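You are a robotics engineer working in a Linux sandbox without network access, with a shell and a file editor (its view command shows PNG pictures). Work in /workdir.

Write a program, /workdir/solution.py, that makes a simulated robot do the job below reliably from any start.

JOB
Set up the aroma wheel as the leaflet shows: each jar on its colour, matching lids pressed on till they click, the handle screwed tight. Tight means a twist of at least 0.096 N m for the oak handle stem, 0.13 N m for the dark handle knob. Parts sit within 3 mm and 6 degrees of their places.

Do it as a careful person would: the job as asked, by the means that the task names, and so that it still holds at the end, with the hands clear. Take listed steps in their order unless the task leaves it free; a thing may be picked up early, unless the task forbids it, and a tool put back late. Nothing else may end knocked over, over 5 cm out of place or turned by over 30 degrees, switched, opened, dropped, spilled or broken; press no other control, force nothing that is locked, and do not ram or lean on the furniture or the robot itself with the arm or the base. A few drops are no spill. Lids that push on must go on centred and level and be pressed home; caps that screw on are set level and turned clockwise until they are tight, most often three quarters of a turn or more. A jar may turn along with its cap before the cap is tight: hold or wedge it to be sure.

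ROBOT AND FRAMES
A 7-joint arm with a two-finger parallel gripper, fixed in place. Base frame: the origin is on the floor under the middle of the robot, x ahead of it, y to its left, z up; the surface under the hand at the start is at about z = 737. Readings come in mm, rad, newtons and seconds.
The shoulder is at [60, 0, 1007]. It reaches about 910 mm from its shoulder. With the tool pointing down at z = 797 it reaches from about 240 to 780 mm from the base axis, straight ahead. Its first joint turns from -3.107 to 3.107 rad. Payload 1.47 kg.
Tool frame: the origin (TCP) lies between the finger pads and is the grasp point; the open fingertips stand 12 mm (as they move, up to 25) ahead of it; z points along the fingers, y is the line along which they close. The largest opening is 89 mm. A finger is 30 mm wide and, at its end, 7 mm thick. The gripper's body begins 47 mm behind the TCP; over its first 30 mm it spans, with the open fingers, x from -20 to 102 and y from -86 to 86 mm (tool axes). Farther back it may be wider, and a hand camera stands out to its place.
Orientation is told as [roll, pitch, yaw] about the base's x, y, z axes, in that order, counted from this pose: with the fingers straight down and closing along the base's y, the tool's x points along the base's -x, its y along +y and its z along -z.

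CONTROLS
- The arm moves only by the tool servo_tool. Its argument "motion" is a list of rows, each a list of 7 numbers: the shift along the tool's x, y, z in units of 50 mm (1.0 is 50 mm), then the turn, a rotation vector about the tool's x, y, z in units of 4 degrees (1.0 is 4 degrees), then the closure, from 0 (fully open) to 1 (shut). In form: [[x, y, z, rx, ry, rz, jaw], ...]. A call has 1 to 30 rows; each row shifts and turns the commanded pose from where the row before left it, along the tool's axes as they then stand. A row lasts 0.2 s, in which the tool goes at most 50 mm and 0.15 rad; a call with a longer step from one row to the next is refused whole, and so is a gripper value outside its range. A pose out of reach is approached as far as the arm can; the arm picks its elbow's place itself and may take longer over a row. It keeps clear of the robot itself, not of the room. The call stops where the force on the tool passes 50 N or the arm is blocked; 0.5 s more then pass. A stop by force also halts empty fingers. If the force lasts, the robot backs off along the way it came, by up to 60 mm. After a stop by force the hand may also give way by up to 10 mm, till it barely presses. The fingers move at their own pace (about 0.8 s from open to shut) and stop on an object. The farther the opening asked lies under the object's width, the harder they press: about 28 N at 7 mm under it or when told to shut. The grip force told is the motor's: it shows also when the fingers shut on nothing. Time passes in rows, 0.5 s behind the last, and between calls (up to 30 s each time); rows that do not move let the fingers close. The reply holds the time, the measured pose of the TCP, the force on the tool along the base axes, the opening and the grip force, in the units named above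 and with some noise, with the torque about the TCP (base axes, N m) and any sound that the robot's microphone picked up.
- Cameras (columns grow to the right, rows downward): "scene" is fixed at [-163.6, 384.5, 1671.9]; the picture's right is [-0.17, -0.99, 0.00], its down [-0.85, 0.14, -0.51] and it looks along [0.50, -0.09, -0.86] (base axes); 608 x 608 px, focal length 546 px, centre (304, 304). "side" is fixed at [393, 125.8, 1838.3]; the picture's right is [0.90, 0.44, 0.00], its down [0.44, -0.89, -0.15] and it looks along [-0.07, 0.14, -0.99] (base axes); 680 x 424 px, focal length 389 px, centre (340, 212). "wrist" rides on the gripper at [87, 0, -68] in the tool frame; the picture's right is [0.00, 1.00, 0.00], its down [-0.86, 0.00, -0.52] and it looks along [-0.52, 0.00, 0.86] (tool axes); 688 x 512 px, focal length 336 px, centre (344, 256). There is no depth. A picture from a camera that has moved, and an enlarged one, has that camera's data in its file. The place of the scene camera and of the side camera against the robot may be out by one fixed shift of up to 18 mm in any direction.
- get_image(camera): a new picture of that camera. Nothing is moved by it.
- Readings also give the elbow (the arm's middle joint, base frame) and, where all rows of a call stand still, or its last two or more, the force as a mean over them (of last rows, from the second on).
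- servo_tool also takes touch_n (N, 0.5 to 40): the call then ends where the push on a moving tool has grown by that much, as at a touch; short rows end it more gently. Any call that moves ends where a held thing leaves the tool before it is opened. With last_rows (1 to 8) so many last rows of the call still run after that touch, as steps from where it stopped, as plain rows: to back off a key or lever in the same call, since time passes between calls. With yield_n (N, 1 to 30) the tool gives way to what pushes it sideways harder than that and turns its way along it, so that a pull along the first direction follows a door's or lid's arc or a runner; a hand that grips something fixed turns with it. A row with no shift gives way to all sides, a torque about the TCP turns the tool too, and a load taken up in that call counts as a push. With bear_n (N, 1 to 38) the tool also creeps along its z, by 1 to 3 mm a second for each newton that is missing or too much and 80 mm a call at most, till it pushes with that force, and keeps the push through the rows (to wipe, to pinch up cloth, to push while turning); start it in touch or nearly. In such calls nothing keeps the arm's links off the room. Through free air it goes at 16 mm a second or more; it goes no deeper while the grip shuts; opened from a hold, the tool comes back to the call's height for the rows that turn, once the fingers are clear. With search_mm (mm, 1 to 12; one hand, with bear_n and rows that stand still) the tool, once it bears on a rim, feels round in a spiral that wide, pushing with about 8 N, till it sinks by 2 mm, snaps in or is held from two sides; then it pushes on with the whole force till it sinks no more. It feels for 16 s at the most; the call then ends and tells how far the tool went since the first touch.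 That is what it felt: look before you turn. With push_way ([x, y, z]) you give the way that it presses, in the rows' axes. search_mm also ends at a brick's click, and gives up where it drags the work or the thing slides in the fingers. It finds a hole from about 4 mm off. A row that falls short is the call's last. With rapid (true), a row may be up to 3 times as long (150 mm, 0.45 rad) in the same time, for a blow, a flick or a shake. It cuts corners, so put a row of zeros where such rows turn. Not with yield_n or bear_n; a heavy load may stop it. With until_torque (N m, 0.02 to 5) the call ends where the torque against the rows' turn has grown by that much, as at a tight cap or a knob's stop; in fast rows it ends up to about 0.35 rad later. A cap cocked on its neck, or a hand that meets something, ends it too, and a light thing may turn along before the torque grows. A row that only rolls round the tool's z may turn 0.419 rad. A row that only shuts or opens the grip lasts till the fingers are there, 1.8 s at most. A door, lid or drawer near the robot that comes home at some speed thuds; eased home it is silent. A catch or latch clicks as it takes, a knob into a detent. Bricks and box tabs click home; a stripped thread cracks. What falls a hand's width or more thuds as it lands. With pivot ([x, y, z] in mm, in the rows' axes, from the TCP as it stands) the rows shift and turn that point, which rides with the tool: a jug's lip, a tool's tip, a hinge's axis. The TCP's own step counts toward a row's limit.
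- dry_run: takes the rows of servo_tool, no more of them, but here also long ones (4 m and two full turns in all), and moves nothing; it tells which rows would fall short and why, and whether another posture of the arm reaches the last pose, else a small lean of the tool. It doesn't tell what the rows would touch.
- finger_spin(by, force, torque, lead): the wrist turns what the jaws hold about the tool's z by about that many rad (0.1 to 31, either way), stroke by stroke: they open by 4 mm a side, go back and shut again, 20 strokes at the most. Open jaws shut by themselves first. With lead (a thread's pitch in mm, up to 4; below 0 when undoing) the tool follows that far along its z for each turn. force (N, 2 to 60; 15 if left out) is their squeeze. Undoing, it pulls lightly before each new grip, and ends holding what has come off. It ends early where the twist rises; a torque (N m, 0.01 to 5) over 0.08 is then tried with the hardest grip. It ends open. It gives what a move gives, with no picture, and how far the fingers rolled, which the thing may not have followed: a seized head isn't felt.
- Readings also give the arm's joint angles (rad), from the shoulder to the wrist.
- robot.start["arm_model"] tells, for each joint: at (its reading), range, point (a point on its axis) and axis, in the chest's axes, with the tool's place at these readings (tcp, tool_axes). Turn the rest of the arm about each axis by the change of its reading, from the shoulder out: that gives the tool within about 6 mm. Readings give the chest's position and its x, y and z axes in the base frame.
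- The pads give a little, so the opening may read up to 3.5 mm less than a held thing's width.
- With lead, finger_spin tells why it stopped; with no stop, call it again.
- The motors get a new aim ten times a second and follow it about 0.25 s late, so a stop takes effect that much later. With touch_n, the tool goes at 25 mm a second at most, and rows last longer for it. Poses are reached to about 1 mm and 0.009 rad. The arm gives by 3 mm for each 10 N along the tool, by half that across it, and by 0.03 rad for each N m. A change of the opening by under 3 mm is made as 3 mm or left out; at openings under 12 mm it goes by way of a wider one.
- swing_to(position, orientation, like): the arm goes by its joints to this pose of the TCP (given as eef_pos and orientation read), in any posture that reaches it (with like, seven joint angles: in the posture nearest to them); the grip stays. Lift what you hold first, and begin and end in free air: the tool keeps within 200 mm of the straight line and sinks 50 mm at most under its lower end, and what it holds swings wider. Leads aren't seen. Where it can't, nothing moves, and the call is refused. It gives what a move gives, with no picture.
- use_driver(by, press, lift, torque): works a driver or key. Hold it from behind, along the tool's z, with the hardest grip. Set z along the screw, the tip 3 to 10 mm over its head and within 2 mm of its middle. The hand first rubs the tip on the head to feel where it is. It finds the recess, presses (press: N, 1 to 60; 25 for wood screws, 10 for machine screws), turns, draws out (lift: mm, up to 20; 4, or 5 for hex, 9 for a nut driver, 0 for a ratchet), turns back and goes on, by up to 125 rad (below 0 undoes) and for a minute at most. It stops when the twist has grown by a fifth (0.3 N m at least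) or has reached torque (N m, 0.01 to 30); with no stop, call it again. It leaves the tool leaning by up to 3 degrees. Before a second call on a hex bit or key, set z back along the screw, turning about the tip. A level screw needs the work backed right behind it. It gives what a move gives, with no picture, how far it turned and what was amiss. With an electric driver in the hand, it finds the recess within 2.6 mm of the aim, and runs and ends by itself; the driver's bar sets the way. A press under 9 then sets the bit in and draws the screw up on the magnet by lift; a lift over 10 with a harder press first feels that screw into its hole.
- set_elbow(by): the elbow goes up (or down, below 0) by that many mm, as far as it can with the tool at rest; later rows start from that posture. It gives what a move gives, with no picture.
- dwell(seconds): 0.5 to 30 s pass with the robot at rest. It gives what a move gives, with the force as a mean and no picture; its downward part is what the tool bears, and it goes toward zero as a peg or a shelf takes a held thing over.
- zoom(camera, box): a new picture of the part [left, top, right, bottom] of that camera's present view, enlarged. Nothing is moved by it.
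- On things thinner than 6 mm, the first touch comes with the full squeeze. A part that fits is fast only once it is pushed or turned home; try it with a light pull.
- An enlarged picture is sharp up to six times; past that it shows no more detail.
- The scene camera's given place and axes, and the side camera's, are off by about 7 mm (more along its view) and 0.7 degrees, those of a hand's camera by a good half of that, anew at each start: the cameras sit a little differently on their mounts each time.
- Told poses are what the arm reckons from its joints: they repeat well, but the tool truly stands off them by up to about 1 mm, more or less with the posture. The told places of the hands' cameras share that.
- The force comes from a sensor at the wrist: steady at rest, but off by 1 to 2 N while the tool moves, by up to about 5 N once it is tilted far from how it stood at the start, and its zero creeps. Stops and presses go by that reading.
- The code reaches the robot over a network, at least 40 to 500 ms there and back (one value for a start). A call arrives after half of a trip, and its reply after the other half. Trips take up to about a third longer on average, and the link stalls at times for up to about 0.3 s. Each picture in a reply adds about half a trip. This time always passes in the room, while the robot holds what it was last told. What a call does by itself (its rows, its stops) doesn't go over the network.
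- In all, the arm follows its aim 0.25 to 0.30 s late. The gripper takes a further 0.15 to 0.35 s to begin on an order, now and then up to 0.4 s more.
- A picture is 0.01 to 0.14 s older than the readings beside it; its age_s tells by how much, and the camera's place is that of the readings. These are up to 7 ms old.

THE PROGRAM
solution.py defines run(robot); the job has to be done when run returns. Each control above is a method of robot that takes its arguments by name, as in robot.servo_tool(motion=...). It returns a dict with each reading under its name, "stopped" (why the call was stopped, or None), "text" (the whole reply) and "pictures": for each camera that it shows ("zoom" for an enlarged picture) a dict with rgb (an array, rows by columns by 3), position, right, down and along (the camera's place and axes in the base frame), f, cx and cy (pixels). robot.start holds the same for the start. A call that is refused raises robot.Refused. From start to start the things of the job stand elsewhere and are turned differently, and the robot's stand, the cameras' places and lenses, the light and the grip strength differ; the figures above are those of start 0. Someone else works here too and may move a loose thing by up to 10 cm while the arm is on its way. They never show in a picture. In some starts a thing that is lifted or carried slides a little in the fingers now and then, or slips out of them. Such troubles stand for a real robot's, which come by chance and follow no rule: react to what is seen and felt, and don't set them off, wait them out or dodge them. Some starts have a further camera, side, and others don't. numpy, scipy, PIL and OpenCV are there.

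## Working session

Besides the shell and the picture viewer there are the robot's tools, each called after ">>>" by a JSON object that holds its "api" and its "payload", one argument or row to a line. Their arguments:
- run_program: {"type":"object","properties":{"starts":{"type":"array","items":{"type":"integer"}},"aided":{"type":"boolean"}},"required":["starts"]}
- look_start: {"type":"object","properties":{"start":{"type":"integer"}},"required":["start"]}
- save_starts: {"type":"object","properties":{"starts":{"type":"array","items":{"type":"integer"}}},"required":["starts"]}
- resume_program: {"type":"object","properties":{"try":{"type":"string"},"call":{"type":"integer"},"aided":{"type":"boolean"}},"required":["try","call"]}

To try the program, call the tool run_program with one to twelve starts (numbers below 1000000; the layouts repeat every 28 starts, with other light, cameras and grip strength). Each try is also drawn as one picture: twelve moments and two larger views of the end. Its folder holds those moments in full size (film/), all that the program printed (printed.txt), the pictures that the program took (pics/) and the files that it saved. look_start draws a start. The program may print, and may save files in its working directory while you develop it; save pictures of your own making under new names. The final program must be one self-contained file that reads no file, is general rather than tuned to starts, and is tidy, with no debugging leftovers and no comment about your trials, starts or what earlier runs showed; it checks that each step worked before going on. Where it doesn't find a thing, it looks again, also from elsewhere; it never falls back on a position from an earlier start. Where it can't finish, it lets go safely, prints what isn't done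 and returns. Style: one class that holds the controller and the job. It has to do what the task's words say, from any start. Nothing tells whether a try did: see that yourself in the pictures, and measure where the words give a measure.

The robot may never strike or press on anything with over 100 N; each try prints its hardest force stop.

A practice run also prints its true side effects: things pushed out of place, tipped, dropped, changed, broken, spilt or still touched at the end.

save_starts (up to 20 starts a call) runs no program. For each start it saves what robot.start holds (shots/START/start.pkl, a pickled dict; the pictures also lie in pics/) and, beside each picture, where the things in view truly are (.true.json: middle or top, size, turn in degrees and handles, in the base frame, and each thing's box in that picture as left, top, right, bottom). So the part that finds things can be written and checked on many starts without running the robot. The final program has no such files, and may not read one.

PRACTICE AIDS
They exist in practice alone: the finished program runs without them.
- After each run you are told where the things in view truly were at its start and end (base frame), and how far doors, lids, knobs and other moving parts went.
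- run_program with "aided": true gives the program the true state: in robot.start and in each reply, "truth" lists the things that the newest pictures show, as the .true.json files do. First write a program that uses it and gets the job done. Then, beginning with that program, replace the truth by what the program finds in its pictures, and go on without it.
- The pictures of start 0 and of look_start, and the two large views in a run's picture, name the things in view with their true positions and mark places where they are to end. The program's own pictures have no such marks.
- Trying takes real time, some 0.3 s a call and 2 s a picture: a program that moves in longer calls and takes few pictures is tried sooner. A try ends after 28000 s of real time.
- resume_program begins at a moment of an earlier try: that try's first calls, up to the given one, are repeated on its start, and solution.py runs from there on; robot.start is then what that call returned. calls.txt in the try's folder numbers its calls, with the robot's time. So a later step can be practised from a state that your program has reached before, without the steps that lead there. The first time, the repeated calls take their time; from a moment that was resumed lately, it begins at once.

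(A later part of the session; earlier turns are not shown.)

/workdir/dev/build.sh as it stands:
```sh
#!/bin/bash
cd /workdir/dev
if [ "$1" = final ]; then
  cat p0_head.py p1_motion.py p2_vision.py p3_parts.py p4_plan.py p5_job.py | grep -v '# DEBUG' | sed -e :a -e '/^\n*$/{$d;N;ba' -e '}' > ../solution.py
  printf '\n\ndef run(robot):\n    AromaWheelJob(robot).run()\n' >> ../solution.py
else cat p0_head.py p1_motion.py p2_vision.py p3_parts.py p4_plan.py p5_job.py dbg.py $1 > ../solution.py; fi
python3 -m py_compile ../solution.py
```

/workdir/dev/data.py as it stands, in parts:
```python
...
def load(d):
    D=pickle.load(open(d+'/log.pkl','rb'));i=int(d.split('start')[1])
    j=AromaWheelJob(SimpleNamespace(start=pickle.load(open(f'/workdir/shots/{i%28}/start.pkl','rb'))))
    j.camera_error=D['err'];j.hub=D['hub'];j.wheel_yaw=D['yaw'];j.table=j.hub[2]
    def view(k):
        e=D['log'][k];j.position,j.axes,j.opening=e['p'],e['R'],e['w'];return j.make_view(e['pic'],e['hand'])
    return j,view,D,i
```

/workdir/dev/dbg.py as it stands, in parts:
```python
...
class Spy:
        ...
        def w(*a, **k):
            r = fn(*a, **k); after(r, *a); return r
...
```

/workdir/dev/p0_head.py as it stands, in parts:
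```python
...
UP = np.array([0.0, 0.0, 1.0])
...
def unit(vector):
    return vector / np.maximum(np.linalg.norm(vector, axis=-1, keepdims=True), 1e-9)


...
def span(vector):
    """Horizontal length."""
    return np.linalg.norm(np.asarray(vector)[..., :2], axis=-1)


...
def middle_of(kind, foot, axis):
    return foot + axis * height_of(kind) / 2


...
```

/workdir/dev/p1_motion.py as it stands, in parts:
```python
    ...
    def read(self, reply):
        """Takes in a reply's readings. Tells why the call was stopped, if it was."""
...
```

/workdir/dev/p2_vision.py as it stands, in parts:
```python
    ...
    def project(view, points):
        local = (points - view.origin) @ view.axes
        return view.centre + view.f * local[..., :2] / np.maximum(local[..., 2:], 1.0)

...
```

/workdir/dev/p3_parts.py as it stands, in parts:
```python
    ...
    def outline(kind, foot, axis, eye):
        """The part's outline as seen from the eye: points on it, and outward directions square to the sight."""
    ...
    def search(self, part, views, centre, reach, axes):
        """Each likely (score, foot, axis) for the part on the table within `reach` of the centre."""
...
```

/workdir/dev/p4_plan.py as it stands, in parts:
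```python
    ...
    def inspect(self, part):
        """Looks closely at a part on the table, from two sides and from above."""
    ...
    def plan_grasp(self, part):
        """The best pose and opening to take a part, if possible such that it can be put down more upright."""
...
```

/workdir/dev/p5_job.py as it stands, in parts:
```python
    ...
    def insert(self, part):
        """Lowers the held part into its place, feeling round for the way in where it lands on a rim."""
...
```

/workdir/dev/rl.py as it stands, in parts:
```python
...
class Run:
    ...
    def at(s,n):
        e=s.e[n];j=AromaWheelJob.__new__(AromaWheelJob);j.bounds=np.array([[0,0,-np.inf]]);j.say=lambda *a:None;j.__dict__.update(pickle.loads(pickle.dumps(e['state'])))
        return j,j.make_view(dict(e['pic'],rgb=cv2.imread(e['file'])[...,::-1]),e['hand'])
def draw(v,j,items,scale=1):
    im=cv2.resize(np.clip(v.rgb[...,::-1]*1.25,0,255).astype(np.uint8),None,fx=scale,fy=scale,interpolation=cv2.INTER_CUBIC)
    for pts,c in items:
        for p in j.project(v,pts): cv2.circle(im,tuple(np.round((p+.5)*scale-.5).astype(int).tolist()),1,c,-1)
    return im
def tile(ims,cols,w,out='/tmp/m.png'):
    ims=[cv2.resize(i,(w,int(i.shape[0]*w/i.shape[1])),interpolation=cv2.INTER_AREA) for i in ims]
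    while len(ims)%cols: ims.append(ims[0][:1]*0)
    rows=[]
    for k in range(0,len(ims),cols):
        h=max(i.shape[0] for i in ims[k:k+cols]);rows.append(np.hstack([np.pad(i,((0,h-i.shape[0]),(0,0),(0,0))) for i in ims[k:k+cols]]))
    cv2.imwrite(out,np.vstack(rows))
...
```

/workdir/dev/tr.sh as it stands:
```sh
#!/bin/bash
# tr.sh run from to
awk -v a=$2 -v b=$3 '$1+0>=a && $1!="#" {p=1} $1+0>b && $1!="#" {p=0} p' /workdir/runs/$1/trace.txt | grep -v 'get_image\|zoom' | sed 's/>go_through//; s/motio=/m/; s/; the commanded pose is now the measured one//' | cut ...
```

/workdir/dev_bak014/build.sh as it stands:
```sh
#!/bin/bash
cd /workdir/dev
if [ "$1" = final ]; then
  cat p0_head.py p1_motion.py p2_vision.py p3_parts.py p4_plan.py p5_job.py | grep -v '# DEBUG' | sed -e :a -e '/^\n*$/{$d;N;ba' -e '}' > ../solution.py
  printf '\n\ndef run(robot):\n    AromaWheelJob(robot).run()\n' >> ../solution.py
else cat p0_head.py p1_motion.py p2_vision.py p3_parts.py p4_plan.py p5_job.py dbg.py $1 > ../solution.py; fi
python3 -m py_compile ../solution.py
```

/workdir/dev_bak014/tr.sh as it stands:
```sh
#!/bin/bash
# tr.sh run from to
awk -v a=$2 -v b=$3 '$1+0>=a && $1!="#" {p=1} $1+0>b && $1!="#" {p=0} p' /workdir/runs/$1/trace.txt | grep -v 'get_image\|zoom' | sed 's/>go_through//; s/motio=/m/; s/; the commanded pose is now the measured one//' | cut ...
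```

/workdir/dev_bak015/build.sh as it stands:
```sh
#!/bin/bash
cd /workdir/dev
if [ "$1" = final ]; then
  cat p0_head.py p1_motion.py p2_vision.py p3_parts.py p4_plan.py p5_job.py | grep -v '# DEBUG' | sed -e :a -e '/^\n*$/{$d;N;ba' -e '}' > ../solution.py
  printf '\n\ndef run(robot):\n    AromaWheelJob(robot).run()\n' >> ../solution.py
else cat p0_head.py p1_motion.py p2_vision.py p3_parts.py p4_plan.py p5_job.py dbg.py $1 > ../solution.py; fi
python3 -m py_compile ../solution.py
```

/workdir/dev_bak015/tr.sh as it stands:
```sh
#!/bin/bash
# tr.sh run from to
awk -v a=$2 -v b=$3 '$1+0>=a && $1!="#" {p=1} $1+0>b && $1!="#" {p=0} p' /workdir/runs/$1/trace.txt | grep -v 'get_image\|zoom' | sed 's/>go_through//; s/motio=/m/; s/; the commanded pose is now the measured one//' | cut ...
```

```bash
cd /workdir && cat dev/events.py; python3 - <<'E'
import sys;sys.path.insert(0,'/workdir/dev')
import pickle,numpy as np
log=[pickle.loads(x) for x in pickle.load(open('runs/017_start59/log.pkl','rb'))]
last={}
for e in log:
    t=e['truth']
    if not t: continue
    for th in (t if isinstance(t,list) else t.get('things',[])):
        name=th['name']; p=np.array(th.get('middle') or th.get('top'))
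        if name in last and np.linalg.norm(p-last[name])>3 and ('cherry' in name or 'wheel' in name or 'rose' in name): print(e['n'],name,last[name],p)
        last[name]=p
E
```

```text
"""slip-outs and jumps of parts according to the truth"""
import sys; sys.path[:0]=['/workdir/dev']
from rl import *
for d in sorted(glob.glob('/workdir/runs/'+sys.argv[1]+'*')):
    if not os.path.exists(d+'/log.pkl'): continue
    R=Run(d); L=[l for l in open(d+'/trace.txt') if l[0]!=' ']
    ns=sorted(R.e); out=[]
    for l in L:
        if 'left the tool' in l:
            n=int(l.split()[0]); b=max(k for k in ns if k<n); h=R.e[b]['state']['held']
            if h is None: continue
            nm=h.part.name; tn={'jar':'%s jar','lid':'%s jar lid'}.get(h.part.kind,'%s')%h.part.colour
            def tr(k): return next((x for x in R.e[k]['truth'] or [] if x['name']==tn or (h.part.kind=='collar' and 'collar' in x['name']) or (h.part.kind=='jar' and h.part.colour in x['name'] and 'lid' not in x['name'])),None)
            after=next((tr(k) for k in ns if k>n and tr(k)),None)
            out.append('  slip %d %s %s row %s from %s at %s -> %s'%(n,nm,l.split()[1].split('>')[0],l.split('stopped in row ')[-1][:2],np.round(R.e[b]['state']['position'][:2]),l.split()[4 if 'touch' not in l else 5],(after['centre'],after['tilt']) if after else None))
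    last={}
    for k in ns:
        st=R.e[k]['state']
        for x in R.e[k]['truth'] or []:
            if 'centre' not in x: continue
            c=np.array(x['centre']); near=st['held'] is not None and np.linalg.norm(c-st['position'])<60
            if x['name'] in last and not near and not last[x['name']][2] and np.linalg.norm(c-last[x['name']][0])>4:
                out.append('  jump %s %d-%d %s -> %s'%(x['name'],last[x['name']][1],k,last[x['name']][0],c))
            last[x['name']]=(c,k,near)
    print(d.split('/')[-1],len(L)); 
    for o in out: print(o)Traceback (most recent call last):
  File "<stdin>", line 10, in <module>
TypeError: unsupported operand type(s) for -: 'NoneType' and 'NoneType'
```

```bash
cd /workdir && python3 dev/events.py 017_start59 | cut -c1-150; python3 dev/events.py 017_start62 | cut -c1-150;  sed -n '903,920p' runs/017_start59/trace.txt | cut -c1-200
```

```text
017_start59 1310
  jump aroma wheel 99-101 [377. 416. 764.] -> [373. 409. 764.]
  jump rose aroma jar 703-705 [434. 446. 790.] -> [442. 440. 789.]
  jump cherry aroma jar 1065-1073 [602. 355. 771.] -> [608. 356. 771.]
  jump cherry aroma jar 1123-1129 [608. 356. 771.] -> [630. 352. 762.]
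017_start62 738
  slip 663 purple lid arrive row 11 from [645. 100.] at [572.9,302.8,836.1] -> ([597.0, 246.0, 746.0], 0)
  jump aroma wheel 123-125 [423. 443. 756.] -> [413. 433. 756.]
  # onwheel orange lid None 0.35 0.62 [394.72 479.43 815.4 ] [-0.46 -0.15 -0.88]
697 arrive>travel>go_through  motio=13 1538.7 [392.2,479.7,846.5] [-1.1,-0.2,-0.6] [0.0,-0.12,-0.01] 48.3 0.2 [1.0,-0.0,0.1,1.3,0.7] 
698 pick>reach_for>shoot get_image  
699 reach_for>move>go_through  motio=2 1539.9 [392.3,480.1,839.8] [-1.2,0.0,-0.5] [-0.03,-0.15,-0.01] 48.3 0.1 [1.0,-0.0,0.1,1.3,0.7] 
700 pick>reach_for>feel  motio=3 touch=6 1541.2 [391.9,480.1,824.9] [-1.1,-0.1,-0.4] [-0.01,-0.13,-0.01] 48.3 0.0 [0.9,-0.0,0.1,1.3,0.7] 
701 take_upright>pick>grip  motio=1 1543.2 [391.8,480.3,825.1] [-1.1,0.0,-0.3] [-0.01,-0.13,-0.01] 32.0 22.9 [0.9,-0.0,0.1,1.3,0.7] 
702 take_upright>pick>shoot get_image  
703 pick>view_of_held>magnify zoom  
  # gripped orange lid [-1.74  0.98  0.54] 0.47
704 arrive>travel>go_through  motio=12 1547.0 [567.0,365.0,818.8] [-1.1,-0.3,-0.8] [0.06,-0.14,-0.04] 32.0 23.1 [0.7,-0.1,0.1,0.5,-0.1] 
705 take_upright>set_down>shoot get_image  
706 track_held>view_of_held>magnify zoom  
  # held lid [-2.88 -0.97 11.65] 0.0 0.48
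707 set_down>move>go_through  motio=2 1548.5 [568.4,365.8,806.1] [-3.1,-0.7,6.4] [0.06,-0.06,-0.03] 32.0 23.3 [0.7,-0.1,0.1,0.5,-0.1] 
708 take_upright>set_down>feel  motio=30 touch=4 1549.8 [568.3,365.8,806.2] [-1.5,0.1,0.7] [0.03,-0.15,-0.06] 32.0 23.0 [0.7,-0.1,0.1,0.5,-0.1] stopped in row 4: touch
  # set down 25.1 [-0. -0. -1.]
709 set_down>release>grip  motio=1 1551.1 [567.6,364.5,806.3] [-1.3,0.2,-0.1] [-0.02,-0.16,-0.06] 51.5 0.1 [0.7,-0.1,0.1,0.5,-0.1] 
710 rise>move>go_through  motio=3 1552.3 [568.2,364.6,830.9] [-1.4,-0.1,-0.5] [0.03,-0.19,-0.06] 51.5 0.0 [0.7,-0.1,0.1,0.6,-0.1] 
```

```bash
cd /workdir && cat > /tmp/st.py <<'E'
import glob,re,collections,numpy as np
S=collections.defaultdict(list);K=collections.defaultdict(list);W=[]
for f in sorted(glob.glob('/workdir/runs/01[4-9]_*/trace.txt')):
    L=[l.strip() for l in open(f) if l.startswith('  #')]
    for i,l in enumerate(L):
        m=re.match(r'# settle (\w+) (\w+) .*\| ([\d.]+)/([\d.]+)',l)
        def outcome():
            for x in L[i+1:i+12]:
                if x.startswith('# gripped'): return 'ok' if float(x.split()[-1])>0.42 else 'weak'
                if 'PRINT' in x: return 'fail'
                if x.startswith('# stock '+m[1]+' '+m[2]) or x.startswith('# onwheel'): return 'fail'
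            return '?'
        if m: S[(m[2] if m[1]!='white' else 'white '+m[2],outcome())].append((float(m[3]),float(m[4])))
        m=re.match(r'# stock (\w+) (\w+) ([\d.]+) ([\d.]+) None \[',l)
        if m and i>8 and any('PRINT' in x for x in L[:i]): K[(m[2] if m[1]!='white' else 'white '+m[2],outcome())].append(round(float(m[3])+float(m[4]),2))
        m=re.match(r'# onwheel (\w+) (\w+) None ([\d.]+) ([\d.]+) \[',l)
        if m: W.append((f.split('/')[3],m[1],m[2],m[3],m[4],outcome()))
for k in sorted(S): v=sorted(S[k]); print('settle',k,len(v),v[:6] if k[1]=='ok' else v[-8:])
for k in sorted(K): v=sorted(K[k]); print('stock',k,len(v),v[:10] if k[1]=='ok' else v[-10:])
for o in ('ok','weak','fail'): print(o,sorted((w[3],w[4],w[2]) for w in W if w[5]==o))
E
python3 /tmp/st.py
```

```text
settle ('collar', '?') 1 [(2.95, 1.0)]
settle ('collar', 'fail') 11 [(2.67, 1.0), (2.68, 1.0), (2.69, 1.0), (2.7, 0.94), (2.72, 1.0), (2.79, 1.0), (2.8, 1.0), (2.8, 1.0)]
settle ('collar', 'ok') 258 [(1.47, 0.8), (1.75, 0.82), (1.76, 0.88), (1.99, 0.72), (2.13, 1.0), (2.33, 0.98)]
settle ('collar', 'weak') 71 [(2.71, 1.0), (2.73, 1.0), (2.73, 1.0), (2.74, 1.0), (2.75, 1.0), (2.75, 1.0), (2.76, 1.0), (2.77, 1.0)]
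settle ('jar', '?') 1 [(2.3, 1.0)]
settle ('jar', 'fail') 285 [(2.36, 0.86), (2.36, 0.86), (2.36, 0.98), (2.36, 0.98), (2.36, 0.98), (2.37, 0.85), (2.37, 0.86), (2.37, 0.86)]
settle ('jar', 'ok') 174 [(2.03, 0.86), (2.06, 0.84), (2.12, 0.77), (2.15, 0.99), (2.15, 0.99), (2.16, 1.0)]
settle ('jar', 'weak') 2 [(1.48, 0.73), (2.32, 1.0)]
settle ('knob', 'fail') 2 [(1.22, 0.38), (1.33, 0.38)]
settle ('knob', 'ok') 20 [(1.79, 0.48), (2.01, 0.8), (2.1, 0.91), (2.19, 0.99), (2.21, 0.96), (2.22, 0.78)]
settle ('lid', '?') 1 [(1.53, 0.86)]
settle ('lid', 'fail') 34 [(1.52, 0.86), (1.52, 0.86), (1.52, 0.86), (1.52, 0.87), (1.52, 0.87), (1.52, 0.87), (1.53, 0.87), (1.54, 0.88)]
settle ('lid', 'ok') 181 [(1.58, 0.69), (1.62, 0.82), (1.71, 0.86), (1.8, 0.91), (1.97, 1.0), (2.0, 0.98)]
settle ('lid', 'weak') 3 [(1.3, 0.64), (1.42, 0.85), (1.83, 0.82)]
settle ('stem', 'fail') 2 [(2.29, 0.74), (2.36, 0.95)]
settle ('stem', 'ok') 61 [(1.92, 0.71), (1.92, 0.72), (1.93, 0.75), (2.05, 0.68), (2.06, 0.64), (2.08, 0.97)]
settle ('white jar', 'fail') 21 [(0.59, 0.06), (0.62, 0.08), (0.64, 0.03), (0.7, 0.11), (0.99, 0.11), (2.58, 1.0), (2.59, 1.0), (2.6, 1.0)]
settle ('white jar', 'ok') 39 [(1.12, 0.01), (1.21, 0.15), (1.28, 0.04), (2.32, 0.79), (2.35, 1.0), (2.39, 0.89)]
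settle ('white jar', 'weak') 2 [(1.11, 0.43), (1.18, 0.41)]
settle ('white lid', 'fail') 51 [(2.79, 0.94), (2.79, 0.94), (2.79, 0.95), (2.8, 0.94), (2.8, 0.95), (2.8, 0.95), (2.8, 0.95), (2.88, 1.0)]
settle ('white lid', 'ok') 24 [(2.25, 1.0), (2.26, 1.0), (2.28, 1.0), (2.35, 1.0), (2.42, 1.0), (2.43, 1.0)]
stock ('collar', 'fail') 2 [1.77, 1.79]
stock ('collar', 'ok') 24 [1.67, 1.68, 1.69, 1.69, 1.69, 1.7, 1.7, 1.71, 1.71, 1.71]
stock ('collar', 'weak') 2 [1.81, 1.84]
stock ('jar', '?') 2 [1.67, 1.82]
stock ('jar', 'fail') 266 [1.86, 1.86, 1.86, 1.86, 1.86, 1.86, 1.86, 1.86, 1.87, 1.87]
stock ('jar', 'ok') 47 [1.48, 1.53, 1.53, 1.57, 1.6, 1.61, 1.62, 1.64, 1.65, 1.66]
stock ('jar', 'weak') 1 [1.08]
stock ('knob', 'fail') 3 [1.05, 1.08, 1.38]
stock ('knob', 'ok') 8 [1.57, 1.61, 1.64, 1.7, 1.71, 1.71, 1.75, 1.79]
stock ('lid', '?') 1 [1.52]
stock ('lid', 'fail') 44 [1.83, 1.84, 1.84, 1.84, 1.86, 1.87, 1.88, 1.89, 1.9, 1.9]
stock ('lid', 'ok') 42 [1.65, 1.66, 1.71, 1.74, 1.76, 1.76, 1.76, 1.78, 1.79, 1.8]
stock ('lid', 'weak') 2 [1.45, 1.46]
stock ('stem', 'ok') 4 [1.5, 1.62, 1.8, 1.84]
stock ('white jar', 'fail') 1 [1.62]
stock ('white jar', 'ok') 11 [1.55, 1.62, 1.63, 1.79, 1.82, 1.83, 1.84, 1.84, 1.87, 1.88]
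stock ('white lid', 'fail') 47 [1.88, 1.88, 1.88, 1.89, 1.9, 1.9, 1.91, 1.91, 1.92, 1.93]
stock ('white lid', 'ok') 10 [1.6, 1.69, 1.75, 1.76, 1.76, 1.79, 1.8, 1.84, 1.92, 1.92]
ok [('0.35', '0.62', 'lid'), ('0.36', '0.60', 'lid'), ('0.52', '0.40', 'stem'), ('0.52', '0.50', 'jar'), ('0.53', '0.46', 'jar'), ('0.56', '0.47', 'jar'), ('0.59', '0.51', 'jar'), ('0.62', '0.48', 'lid'), ('0.66', '0.57', 'stem'), ('0.72', '0.65', 'collar'), ('0.74', '0.42', 'jar'), ('0.77', '0.58', 'stem'), ('0.77', '0.61', 'collar'), ('0.79', '0.60', 'lid'), ('0.81', '0.39', 'jar'), ('0.81', '0.52', 'stem'), ('0.81', '0.57', 'stem'), ('0.87', '0.49', 'stem'), ('0.88', '0.45', 'stem'), ('0.89', '0.51', 'jar'), ('0.89', '0.64', 'jar'), ('0.96', '0.53', 'lid')]
weak [('0.39', '0.48', 'jar'), ('0.69', '0.44', 'stem'), ('0.72', '0.41', 'collar'), ('5.10', '0.12', 'jar')]
fail [('0.46', '0.52', 'jar'), ('0.47', '0.52', 'jar'), ('0.51', '0.48', 'jar'), ('0.51', '0.48', 'jar'), ('0.54', '0.48', 'jar'), ('0.58', '0.53', 'stem'), ('0.58', '0.54', 'lid'), ('0.59', '0.54', 'stem'), ('0.59', '0.54', 'stem'), ('0.59', '0.54', 'stem'), ('0.62', '0.53', 'stem'), ('0.62', '0.54', 'stem'), ('0.63', '0.54', 'stem'), ('0.65', '0.53', 'collar'), ('0.67', '0.61', 'lid'), ('0.68', '0.46', 'collar'), ('0.68', '0.58', 'lid'), ('0.70', '0.59', 'collar'), ('0.70', '0.61', 'collar'), ('0.71', '0.58', 'collar'), ('0.71', '0.59', 'lid'), ('0.71', '0.60', 'collar'), ('0.72', '0.57', 'lid'), ('0.75', '0.58', 'lid'), ('0.75', '0.58', 'lid'), ('0.77', '0.59', 'lid'), ('0.81', '0.65', 'lid'), ('0.83', '0.65', 'lid'), ('0.83', '0.67', 'lid'), ('0.83', '0.82', 'lid'), ('0.84', '0.67', 'lid'), ('0.84', '0.78', 'lid'), ('0.85', '0.68', 'lid'), ('0.85', '0.78', 'lid'), ('0.86', '0.68', 'lid'), ('0.86', '0.68', 'lid'), ('0.87', '0.77',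 'lid'), ('0.87', '0.79', 'lid'), ('0.88', '0.80', 'lid'), ('0.88', '0.81', 'lid'), ('1.87', '0.26', 'jar'), ('2.01', '0.29', 'jar'), ('2.07', '0.24', 'jar'), ('2.08', '0.23', 'jar'), ('2.15', '0.28', 'jar'), ('2.53', '0.12', 'jar'), ('2.76', '0.10', 'jar'), ('2.78', '0.12', 'jar'), ('2.91', '0.10', 'jar'), ('2.94', '0.13', 'jar'), ('2.96', '0.07', 'jar'), ('2.96', '0.13', 'jar'), ('3.05', '0.14', 'jar'), ('3.37', '0.15', 'jar'), ('3.64', '0.09', 'jar'), ('3.66', '0.14', 'jar'), ('3.72', '0.09', 'jar'), ('6.94', '0.09', 'jar')]
```

```bash
cd /workdir && for s in 56 57 58 59 60 61 62 63; do awk -v s=$s '/get_image/ {a=b;b=c;c=$1} /# onwheel/ {k=$3$4; if (cnt[k]++<1) print s, a,b,c,$0}' runs/017_start$s/trace.txt; done | cut -c1-150
```

```text
56 85 87 89   # onwheel oak stem None 0.00 0.00 None [0. 0. 1.]
56 313 317 319   # onwheel dark knob None 0.47 0.55 None [0.6 0.8 0. ]
56 489 491 493   # onwheel orange jar None 0.00 0.00 None [ 0.  0. -1.]
56 595 599 601   # onwheel green jar None 0.89 0.51 [524.81 343.46 781.98] [0.75 0.66 0.01]
56 902 904 906   # onwheel blue lid None 0.83 0.48 None [0. 0. 1.]
56 1048 1050 1052   # onwheel red lid None 0.72 0.57 [495.33 346.99 775.7 ] [-0.12  0.49  0.86]
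57 106 108 110   # onwheel brass collar None 0.68 0.46 [348.35 376.28 804.74] [0.45 0.89 0.03]
58 84 86 88   # onwheel oak stem None 0.62 0.54 [397.9  333.66 792.51] [-0.97 -0.06 -0.25]
58 816 818 820   # onwheel white lid None 0.87 0.77 [451.74 367.55 779.56] [ 0.99 -0.14 -0.  ]
59 88 90 92   # onwheel oak stem None 0.81 0.57 [377.44 415.71 771.84] [0.01 0.01 1.  ]
59 131 133 135   # onwheel brass collar None 0.72 0.41 [380.88 379.27 782.19] [ 0.07 -0.86  0.51]
59 380 382 384   # onwheel green jar None 0.51 0.48 [378.16 340.79 806.06] [ 0.3  -0.42 -0.86]
59 502 504 506   # onwheel yellow jar None 0.59 0.51 [304.43 255.97 798.12] [-0.6  -0.36 -0.71]
59 692 694 696   # onwheel orange lid None 0.35 0.62 [394.72 479.43 815.4 ] [-0.46 -0.15 -0.88]
60 86 88 90   # onwheel oak stem None 0.69 0.44 [479.34 285.61 765.53] [-0.22  0.17  0.96]
60 265 267 269   # onwheel orange jar None 0.38 0.46 None [0. 0. 1.]
60 418 420 422   # onwheel green jar None 0.48 0.38 None [0. 0. 1.]
60 548 550 552   # onwheel white jar None 5.10 0.12 [431.53 134.48 853.21] [-0.51 -0.5   0.7 ]
60 1096 1098 1100   # onwheel blue jar None 0.81 0.39 [379.97 328.32 801.07] [-0.22  0.07 -0.97]
61 89 91 93   # onwheel oak stem None 0.52 0.40 [314.46 495.29 785.07] [ 0.92 -0.29 -0.25]
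61 1602 1604 1606   # onwheel green lid None 0.81 0.65 [433.91 490.22 764.5 ] [-0.46  0.16  0.87]
61 1743 1745 1749   # onwheel blue lid None 0.00 0.00 None [ 0. -0.  1.]
62 112 114 116   # onwheel oak stem None 0.87 0.49 [423.06 443.27 765.47] [ 0.   -0.01  1.  ]
62 155 157 159   # onwheel brass collar None 0.77 0.61 [353.37 454.26 770.3 ] [-0.04 -0.    1.  ]
62 200 202 204   # onwheel dark knob None 0.60 0.35 None [0. 0. 1.]
63 253 255 257   # onwheel orange jar None 0.00 0.00 None [0. 0. 1.]
```

```bash
cd /workdir && dev/build.sh && cat > /tmp/v.py <<'E'
import sys;sys.path.insert(0,'/workdir/dev')
from rl import *
cases=[(56,(313,317,319)),(56,(489,491,493)),(60,(265,267,269)),(60,(418,420,422)),(60,(548,550,552)),(61,(1743,1745,1749)),(62,(200,202,204)),(63,(253,255,257))]
ims=[]
for s,ns in cases:
    R=Run('/workdir/runs/017_start%d'%s)
    for n in ns:
        j,v=R.at(n); c=j.project(v,j.hub+UP*30).astype(int)
        im=np.clip(v.rgb[...,::-1]*1.25,0,255).astype(np.uint8)
        ims.append(np.ascontiguousarray(im[max(0,c[1]-130):c[1]+130,max(0,c[0]-160):c[0]+160]))
tile(ims,6,320)
E
rm -f /tmp/m.png; python3 /tmp/v.py
```

```text
(no output)
```

View /tmp/m.png

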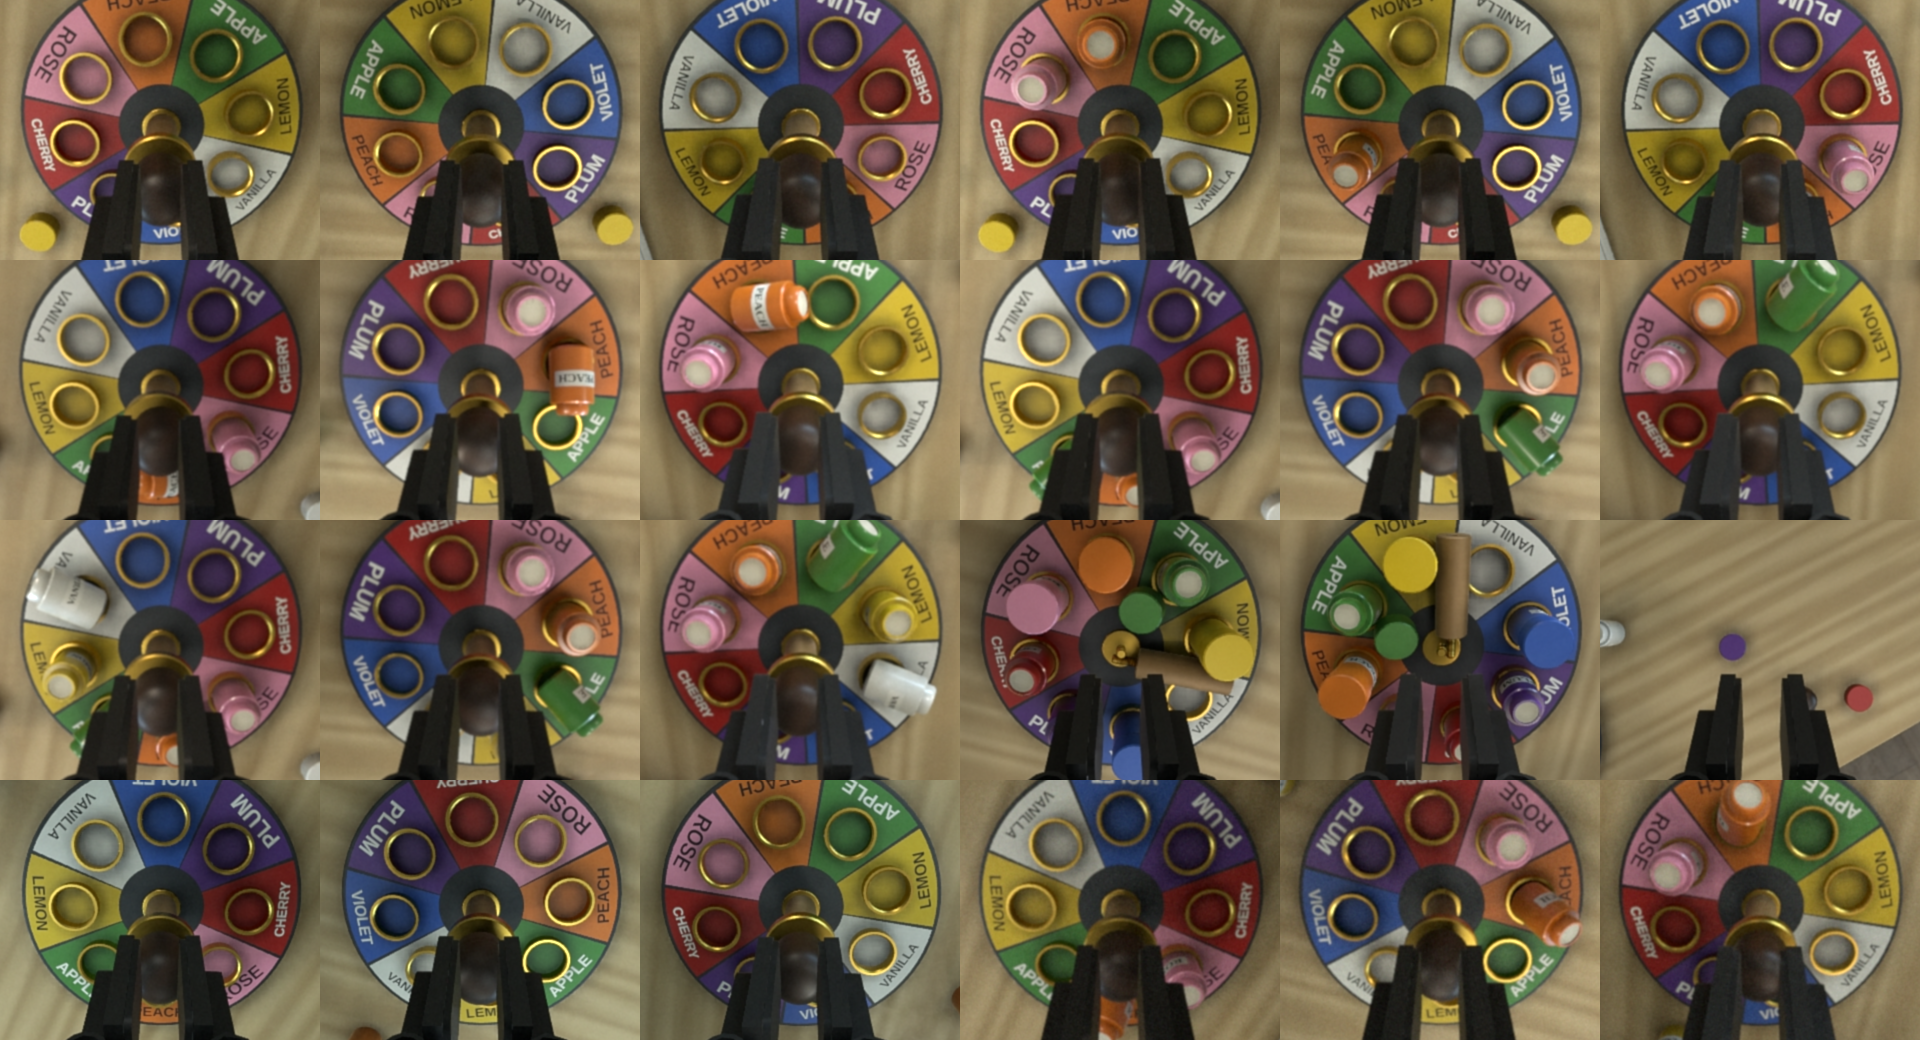

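```bash
cd /workdir && cat > /tmp/sl.py <<'E'
import glob,re,numpy as np
rows=[];n=0
for f in sorted(glob.glob('/workdir/runs/*/trace.txt')):
    hub=None;last='';g=0
    for l in open(f):
        m=re.match(r'  # (?:wheel|calib) True \[\s*([-\d.]+)\s+([-\d.]+)',l)
        if m: hub=np.array([float(m[1]),float(m[2])])
        if l.startswith('  # gripped'): last=' '.join(l.split()[2:4]); g+=1
        if l[0]!=' ' and 'left the tool' in l and hub is not None:
            p=np.array(eval(re.search(r'\[[^\]]*\]',l)[0]))
            rows.append((round(np.linalg.norm(p[:2]-hub)),f.split('/')[3],last,l.split()[1][:30],l.split()[2],l.split('stopped in row ')[-1][:2]))
    n+=g>10
print(n,len(rows))
for r in sorted(rows)[:28]: print(r)
print([r[0] for r in sorted(rows)[28:]])
E
python3 /tmp/sl.py
```

```text
39 44
(1, '015_start20', 'oak stem', 'travel>go_through>go_through', 'motio=11', '11')
(28, '017_start56', 'green jar', 'arrive>travel>go_through', 'motio=21', '15')
(29, '017_start57', 'brass collar', 'arrive>travel>go_through', 'motio=30', '4:')
(37, '017_start60', 'oak stem', 'arrive>travel>go_through', 'motio=16', '6:')
(71, '012_start1', 'white lid', 'press>move>go_through', 'motio=3', '3:')
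(169, '015_start20', 'oak stem', 'travel>go_through>go_through', 'motio=11', '5:')
(169, '016_start46', 'white jar', 'travel>go_through>go_through', 'motio=21', '6:')
(183, '015_start20', 'oak stem', 'travel>go_through>go_through', 'motio=11', '4:')
(194, '015_start21', 'pink jar', 'travel>go_through>go_through', 'motio=26', '4:')
(196, '015_start18', 'white jar', 'travel>go_through>go_through', 'motio=25', '4:')
(197, '015_start20', 'brass collar', 'travel>go_through>go_through', 'motio=30', '4:')
(197, '015_start20', 'brass collar', 'travel>go_through>go_through', 'motio=30', '4:')
(197, '015_start20', 'brass collar', 'travel>go_through>go_through', 'motio=30', '4:')
(198, '015_start16', 'brass collar', 'travel>go_through>go_through', 'motio=30', '25')
(198, '015_start20', 'brass collar', 'travel>go_through>go_through', 'motio=30', '4:')
(203, '015_start16', 'brass collar', 'travel>go_through>go_through', 'motio=30', '16')
(205, '016_start48', 'orange jar', 'travel>go_through>go_through', 'motio=30', '5:')
(206, '017_start62', 'purple lid', 'arrive>travel>go_through', 'motio=21', '11')
(209, '009_start9', '', 'take_upright>pick>move', 'motio=4', '4:')
(215, '014_start10', 'white jar', 'travel>go_through>go_through', 'motio=23', '5:')
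(215, '015_start18', 'brass collar', 'travel>go_through>go_through', 'motio=19', '12')
(216, '016_start48', 'yellow jar', 'travel>go_through>go_through', 'motio=29', '4:')
(217, '015_start18', 'brass collar', 'travel>go_through>go_through', 'motio=19', '2:')
(219, '015_start15', 'brass collar', 'travel>go_through>go_through', 'motio=19', '12')
(219, '015_start16', 'brass collar', 'travel>go_through>go_through', 'motio=30', '4:')
(223, '015_start18', 'brass collar', 'travel>go_through>go_through', 'motio=29', '5:')
(230, '015_start18', 'brass collar', 'travel>go_through>go_through', 'motio=20', '4:')
(232, '017_start60', 'purple lid', 'arrive>travel>go_through', 'motio=23', '10')
[255, 265, 271, 278, 281, 285, 287, 303, 308, 318, 338, 345, 391, 412, 425, 485]
```

```bash
cd /workdir && dev/tr.sh 017_start59 96 101 200; cat > /tmp/v.py <<'E'
import sys;sys.path.insert(0,'/workdir/dev')
from rl import *
cases=[(56,(1048,1050,1052),'red lid',[495.33,346.99,775.7],[-0.12,0.49,0.86]),(57,None,'brass collar',None,None),(58,(84,86,88),'oak stem',[397.9,333.66,792.51],[-0.97,-0.06,-0.25]),(58,(816,818,820),'white lid',[451.74,367.55,779.56],[0.99,-0.14,0]),(61,(1602,1604,1606),'green lid',[433.91,490.22,764.5],[-0.46,0.16,0.87]),(59,(380,382,384),'green jar',[378.16,340.79,806.06],[0.3,-0.42,-0.86])]
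import re
L=open('/workdir/runs/017_start57/trace.txt').read().split('\n')
k=[i for i,l in enumerate(L) if 'onwheel' in l][2]; ns=[int(l.split()[0]) for l in L[:k] if 'get_image' in l][-3:]
f,a=[np.array(x.split(),float) for x in re.findall(r'\[([^\]]*)\]',L[k])]
cases[1]=(57,ns,'brass collar',f,a); print(cases[1])
ims=[]
for s,ns,name,f,a in cases:
    R=Run('/workdir/runs/017_start%d'%s);f=np.array(f);a=unit(np.array(a,float))
    for n in ns:
        j,v=R.at(n); p=next(p for p in j.parts if p.name==name)
        c=(j.project(v,middle_of(p.kind,f,a))*2).astype(int)
        im=draw(v,j,[(j.outline(p.kind,f,a,v.origin)[0],(255,255,0))],2)
        ims.append(np.ascontiguousarray(im[max(0,c[1]-130):c[1]+130,max(0,c[0]-160):c[0]+160]))
    p.foot,p.axis=f,a
    print(s,name,'r',span(middle_of(p.kind,f,a)-j.hub),'z',middle_of(p.kind,f,a)[2]-j.table,j.plan_grasp(p) is not None)
    jars=sorted([q for q in j.parts if q.kind=='jar' and q.fitted],key=lambda q:span(q.foot-f))
    for q in jars[:4]:
        for r in j.parts:
            if r.colour==q.colour and r is not p and r.fitted: r.foot=None
        print('  without',q.name,j.plan_grasp(p) is not None)
tile(ims,6,320)
E
rm -f /tmp/m.png; python3 /tmp/v.py
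```

```text
96 pick>reach_for>feel  m13 touch=6 218.3 [377.4,415.7,839.2] [0.3,-0.1,0.0] [0.01,0.06,-0.01] 42.4 0.1 [1.0,-0.0,0.0,0.8,-0.0] 
97 take_upright>pick>grip  m1 219.6 [377.1,415.8,839.4] [-0.5,0.4,0.5] [0.03,0.07,-0.01] 24.8 21.6 [1.0,-0.0,0.0,0.8,-0.0] 
  # gripped oak stem [-0.62  0.   -0.  ] 0.59
100 arrive>travel  m7 222.0 [377.1,415.5,886.5] [0.2,-0.1,-0.4] [0.01,0.03,0.0] 24.8 22.0 [1.0,-0.0,0.0,0.9,-0.0] 
  # wheel False [377.14 416.17 745.87] 323.9 (82, 323)
(57, [150, 152, 154], 'brass collar', array([374.91, 362.74, 790.25]), array([-0.69, -0.73,  0.01]))
56 red lid r 41.22784824922671 z 33.8652933264666 False
  without red jar True
  without pink jar True
  without purple jar True
  without blue jar True
57 brass collar r 37.23055947033973 z 41.7027245316807 False
58 oak stem r 80.74398445549241 z 38.95221238039596 True
58 white lid r 38.00200149488495 z 38.08499638553303 False
  without green jar False
  without orange jar True
  without yellow jar True
  without pink jar True
61 green lid r 37.54667100773648 z 37.79438191994086 False
  without green jar True
  without orange jar True
  without yellow jar True
  without pink jar True
59 green jar r 80.45056644649408 z 38.7523035108909 False
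  without orange jar False
  without pink jar False
```

View /tmp/m.png

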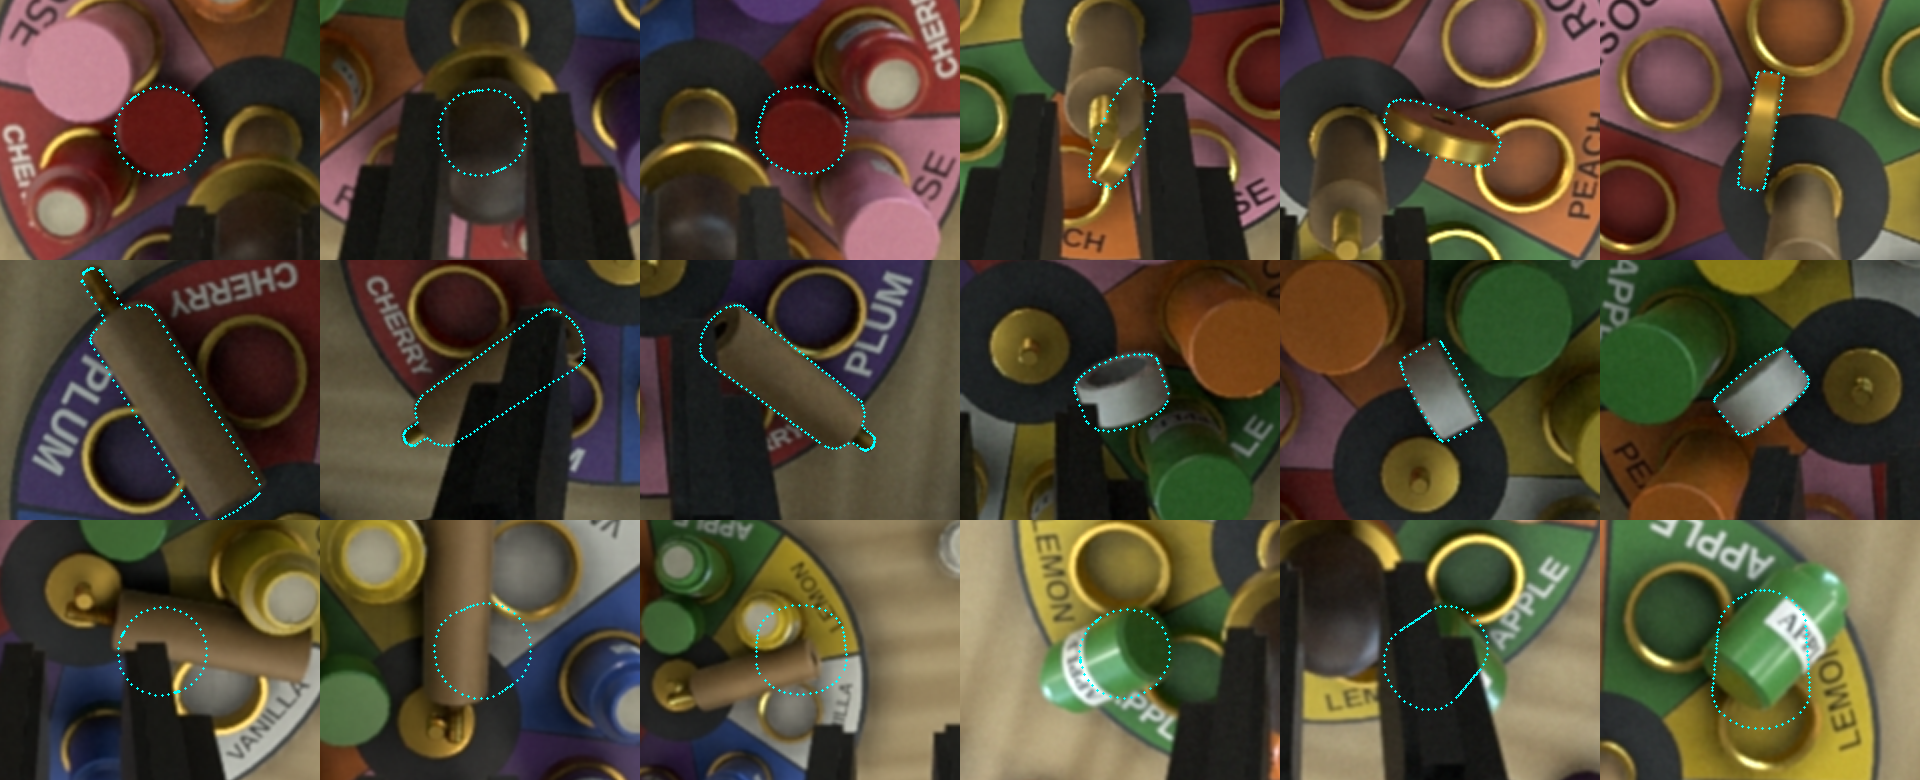

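```bash
cd /workdir && cp -r dev dev_bak017 && cat dev/ed.py && cat > /tmp/e1.py <<'E'
import sys; sys.path.insert(0,'/workdir/dev')
from ed import *
import inspect; print(inspect.signature(sub), inspect.signature(method))
E
python3 /tmp/e1.py
```

```text
import re
def sub(p,a,b):
    p='/workdir/dev/'+p;s=open(p).read();assert s.count(a)==1,(s.count(a),a);open(p,'w').write(s.replace(a,b))
def method(p,text):
    """replace the method(s) of that name, or append"""
    p='/workdir/dev/'+p;s=open(p).read();text=text.strip('\n')+'\n\n'
    name=re.search(r'def (\w+)',text).group(1)
    m=re.search(r'(    @staticmethod\n)?    def %s\(.*?\n\n(?=    def |    @|    # -|\Z)'%name,s,re.S)
    open(p,'w').write(s[:m.start()]+text+s[m.end():] if m else s+text)
def drop(p,name):
    p='/workdir/dev/'+p;s=open(p).read()
    m=re.search(r'(    @staticmethod\n)?    def %s\(.*?\n\n(?=    def |    @|    # -|\Z)'%name,s,re.S)
    open(p,'w').write(s[:m.start()]+s[m.end():])
(p, a, b) (p, text)
```

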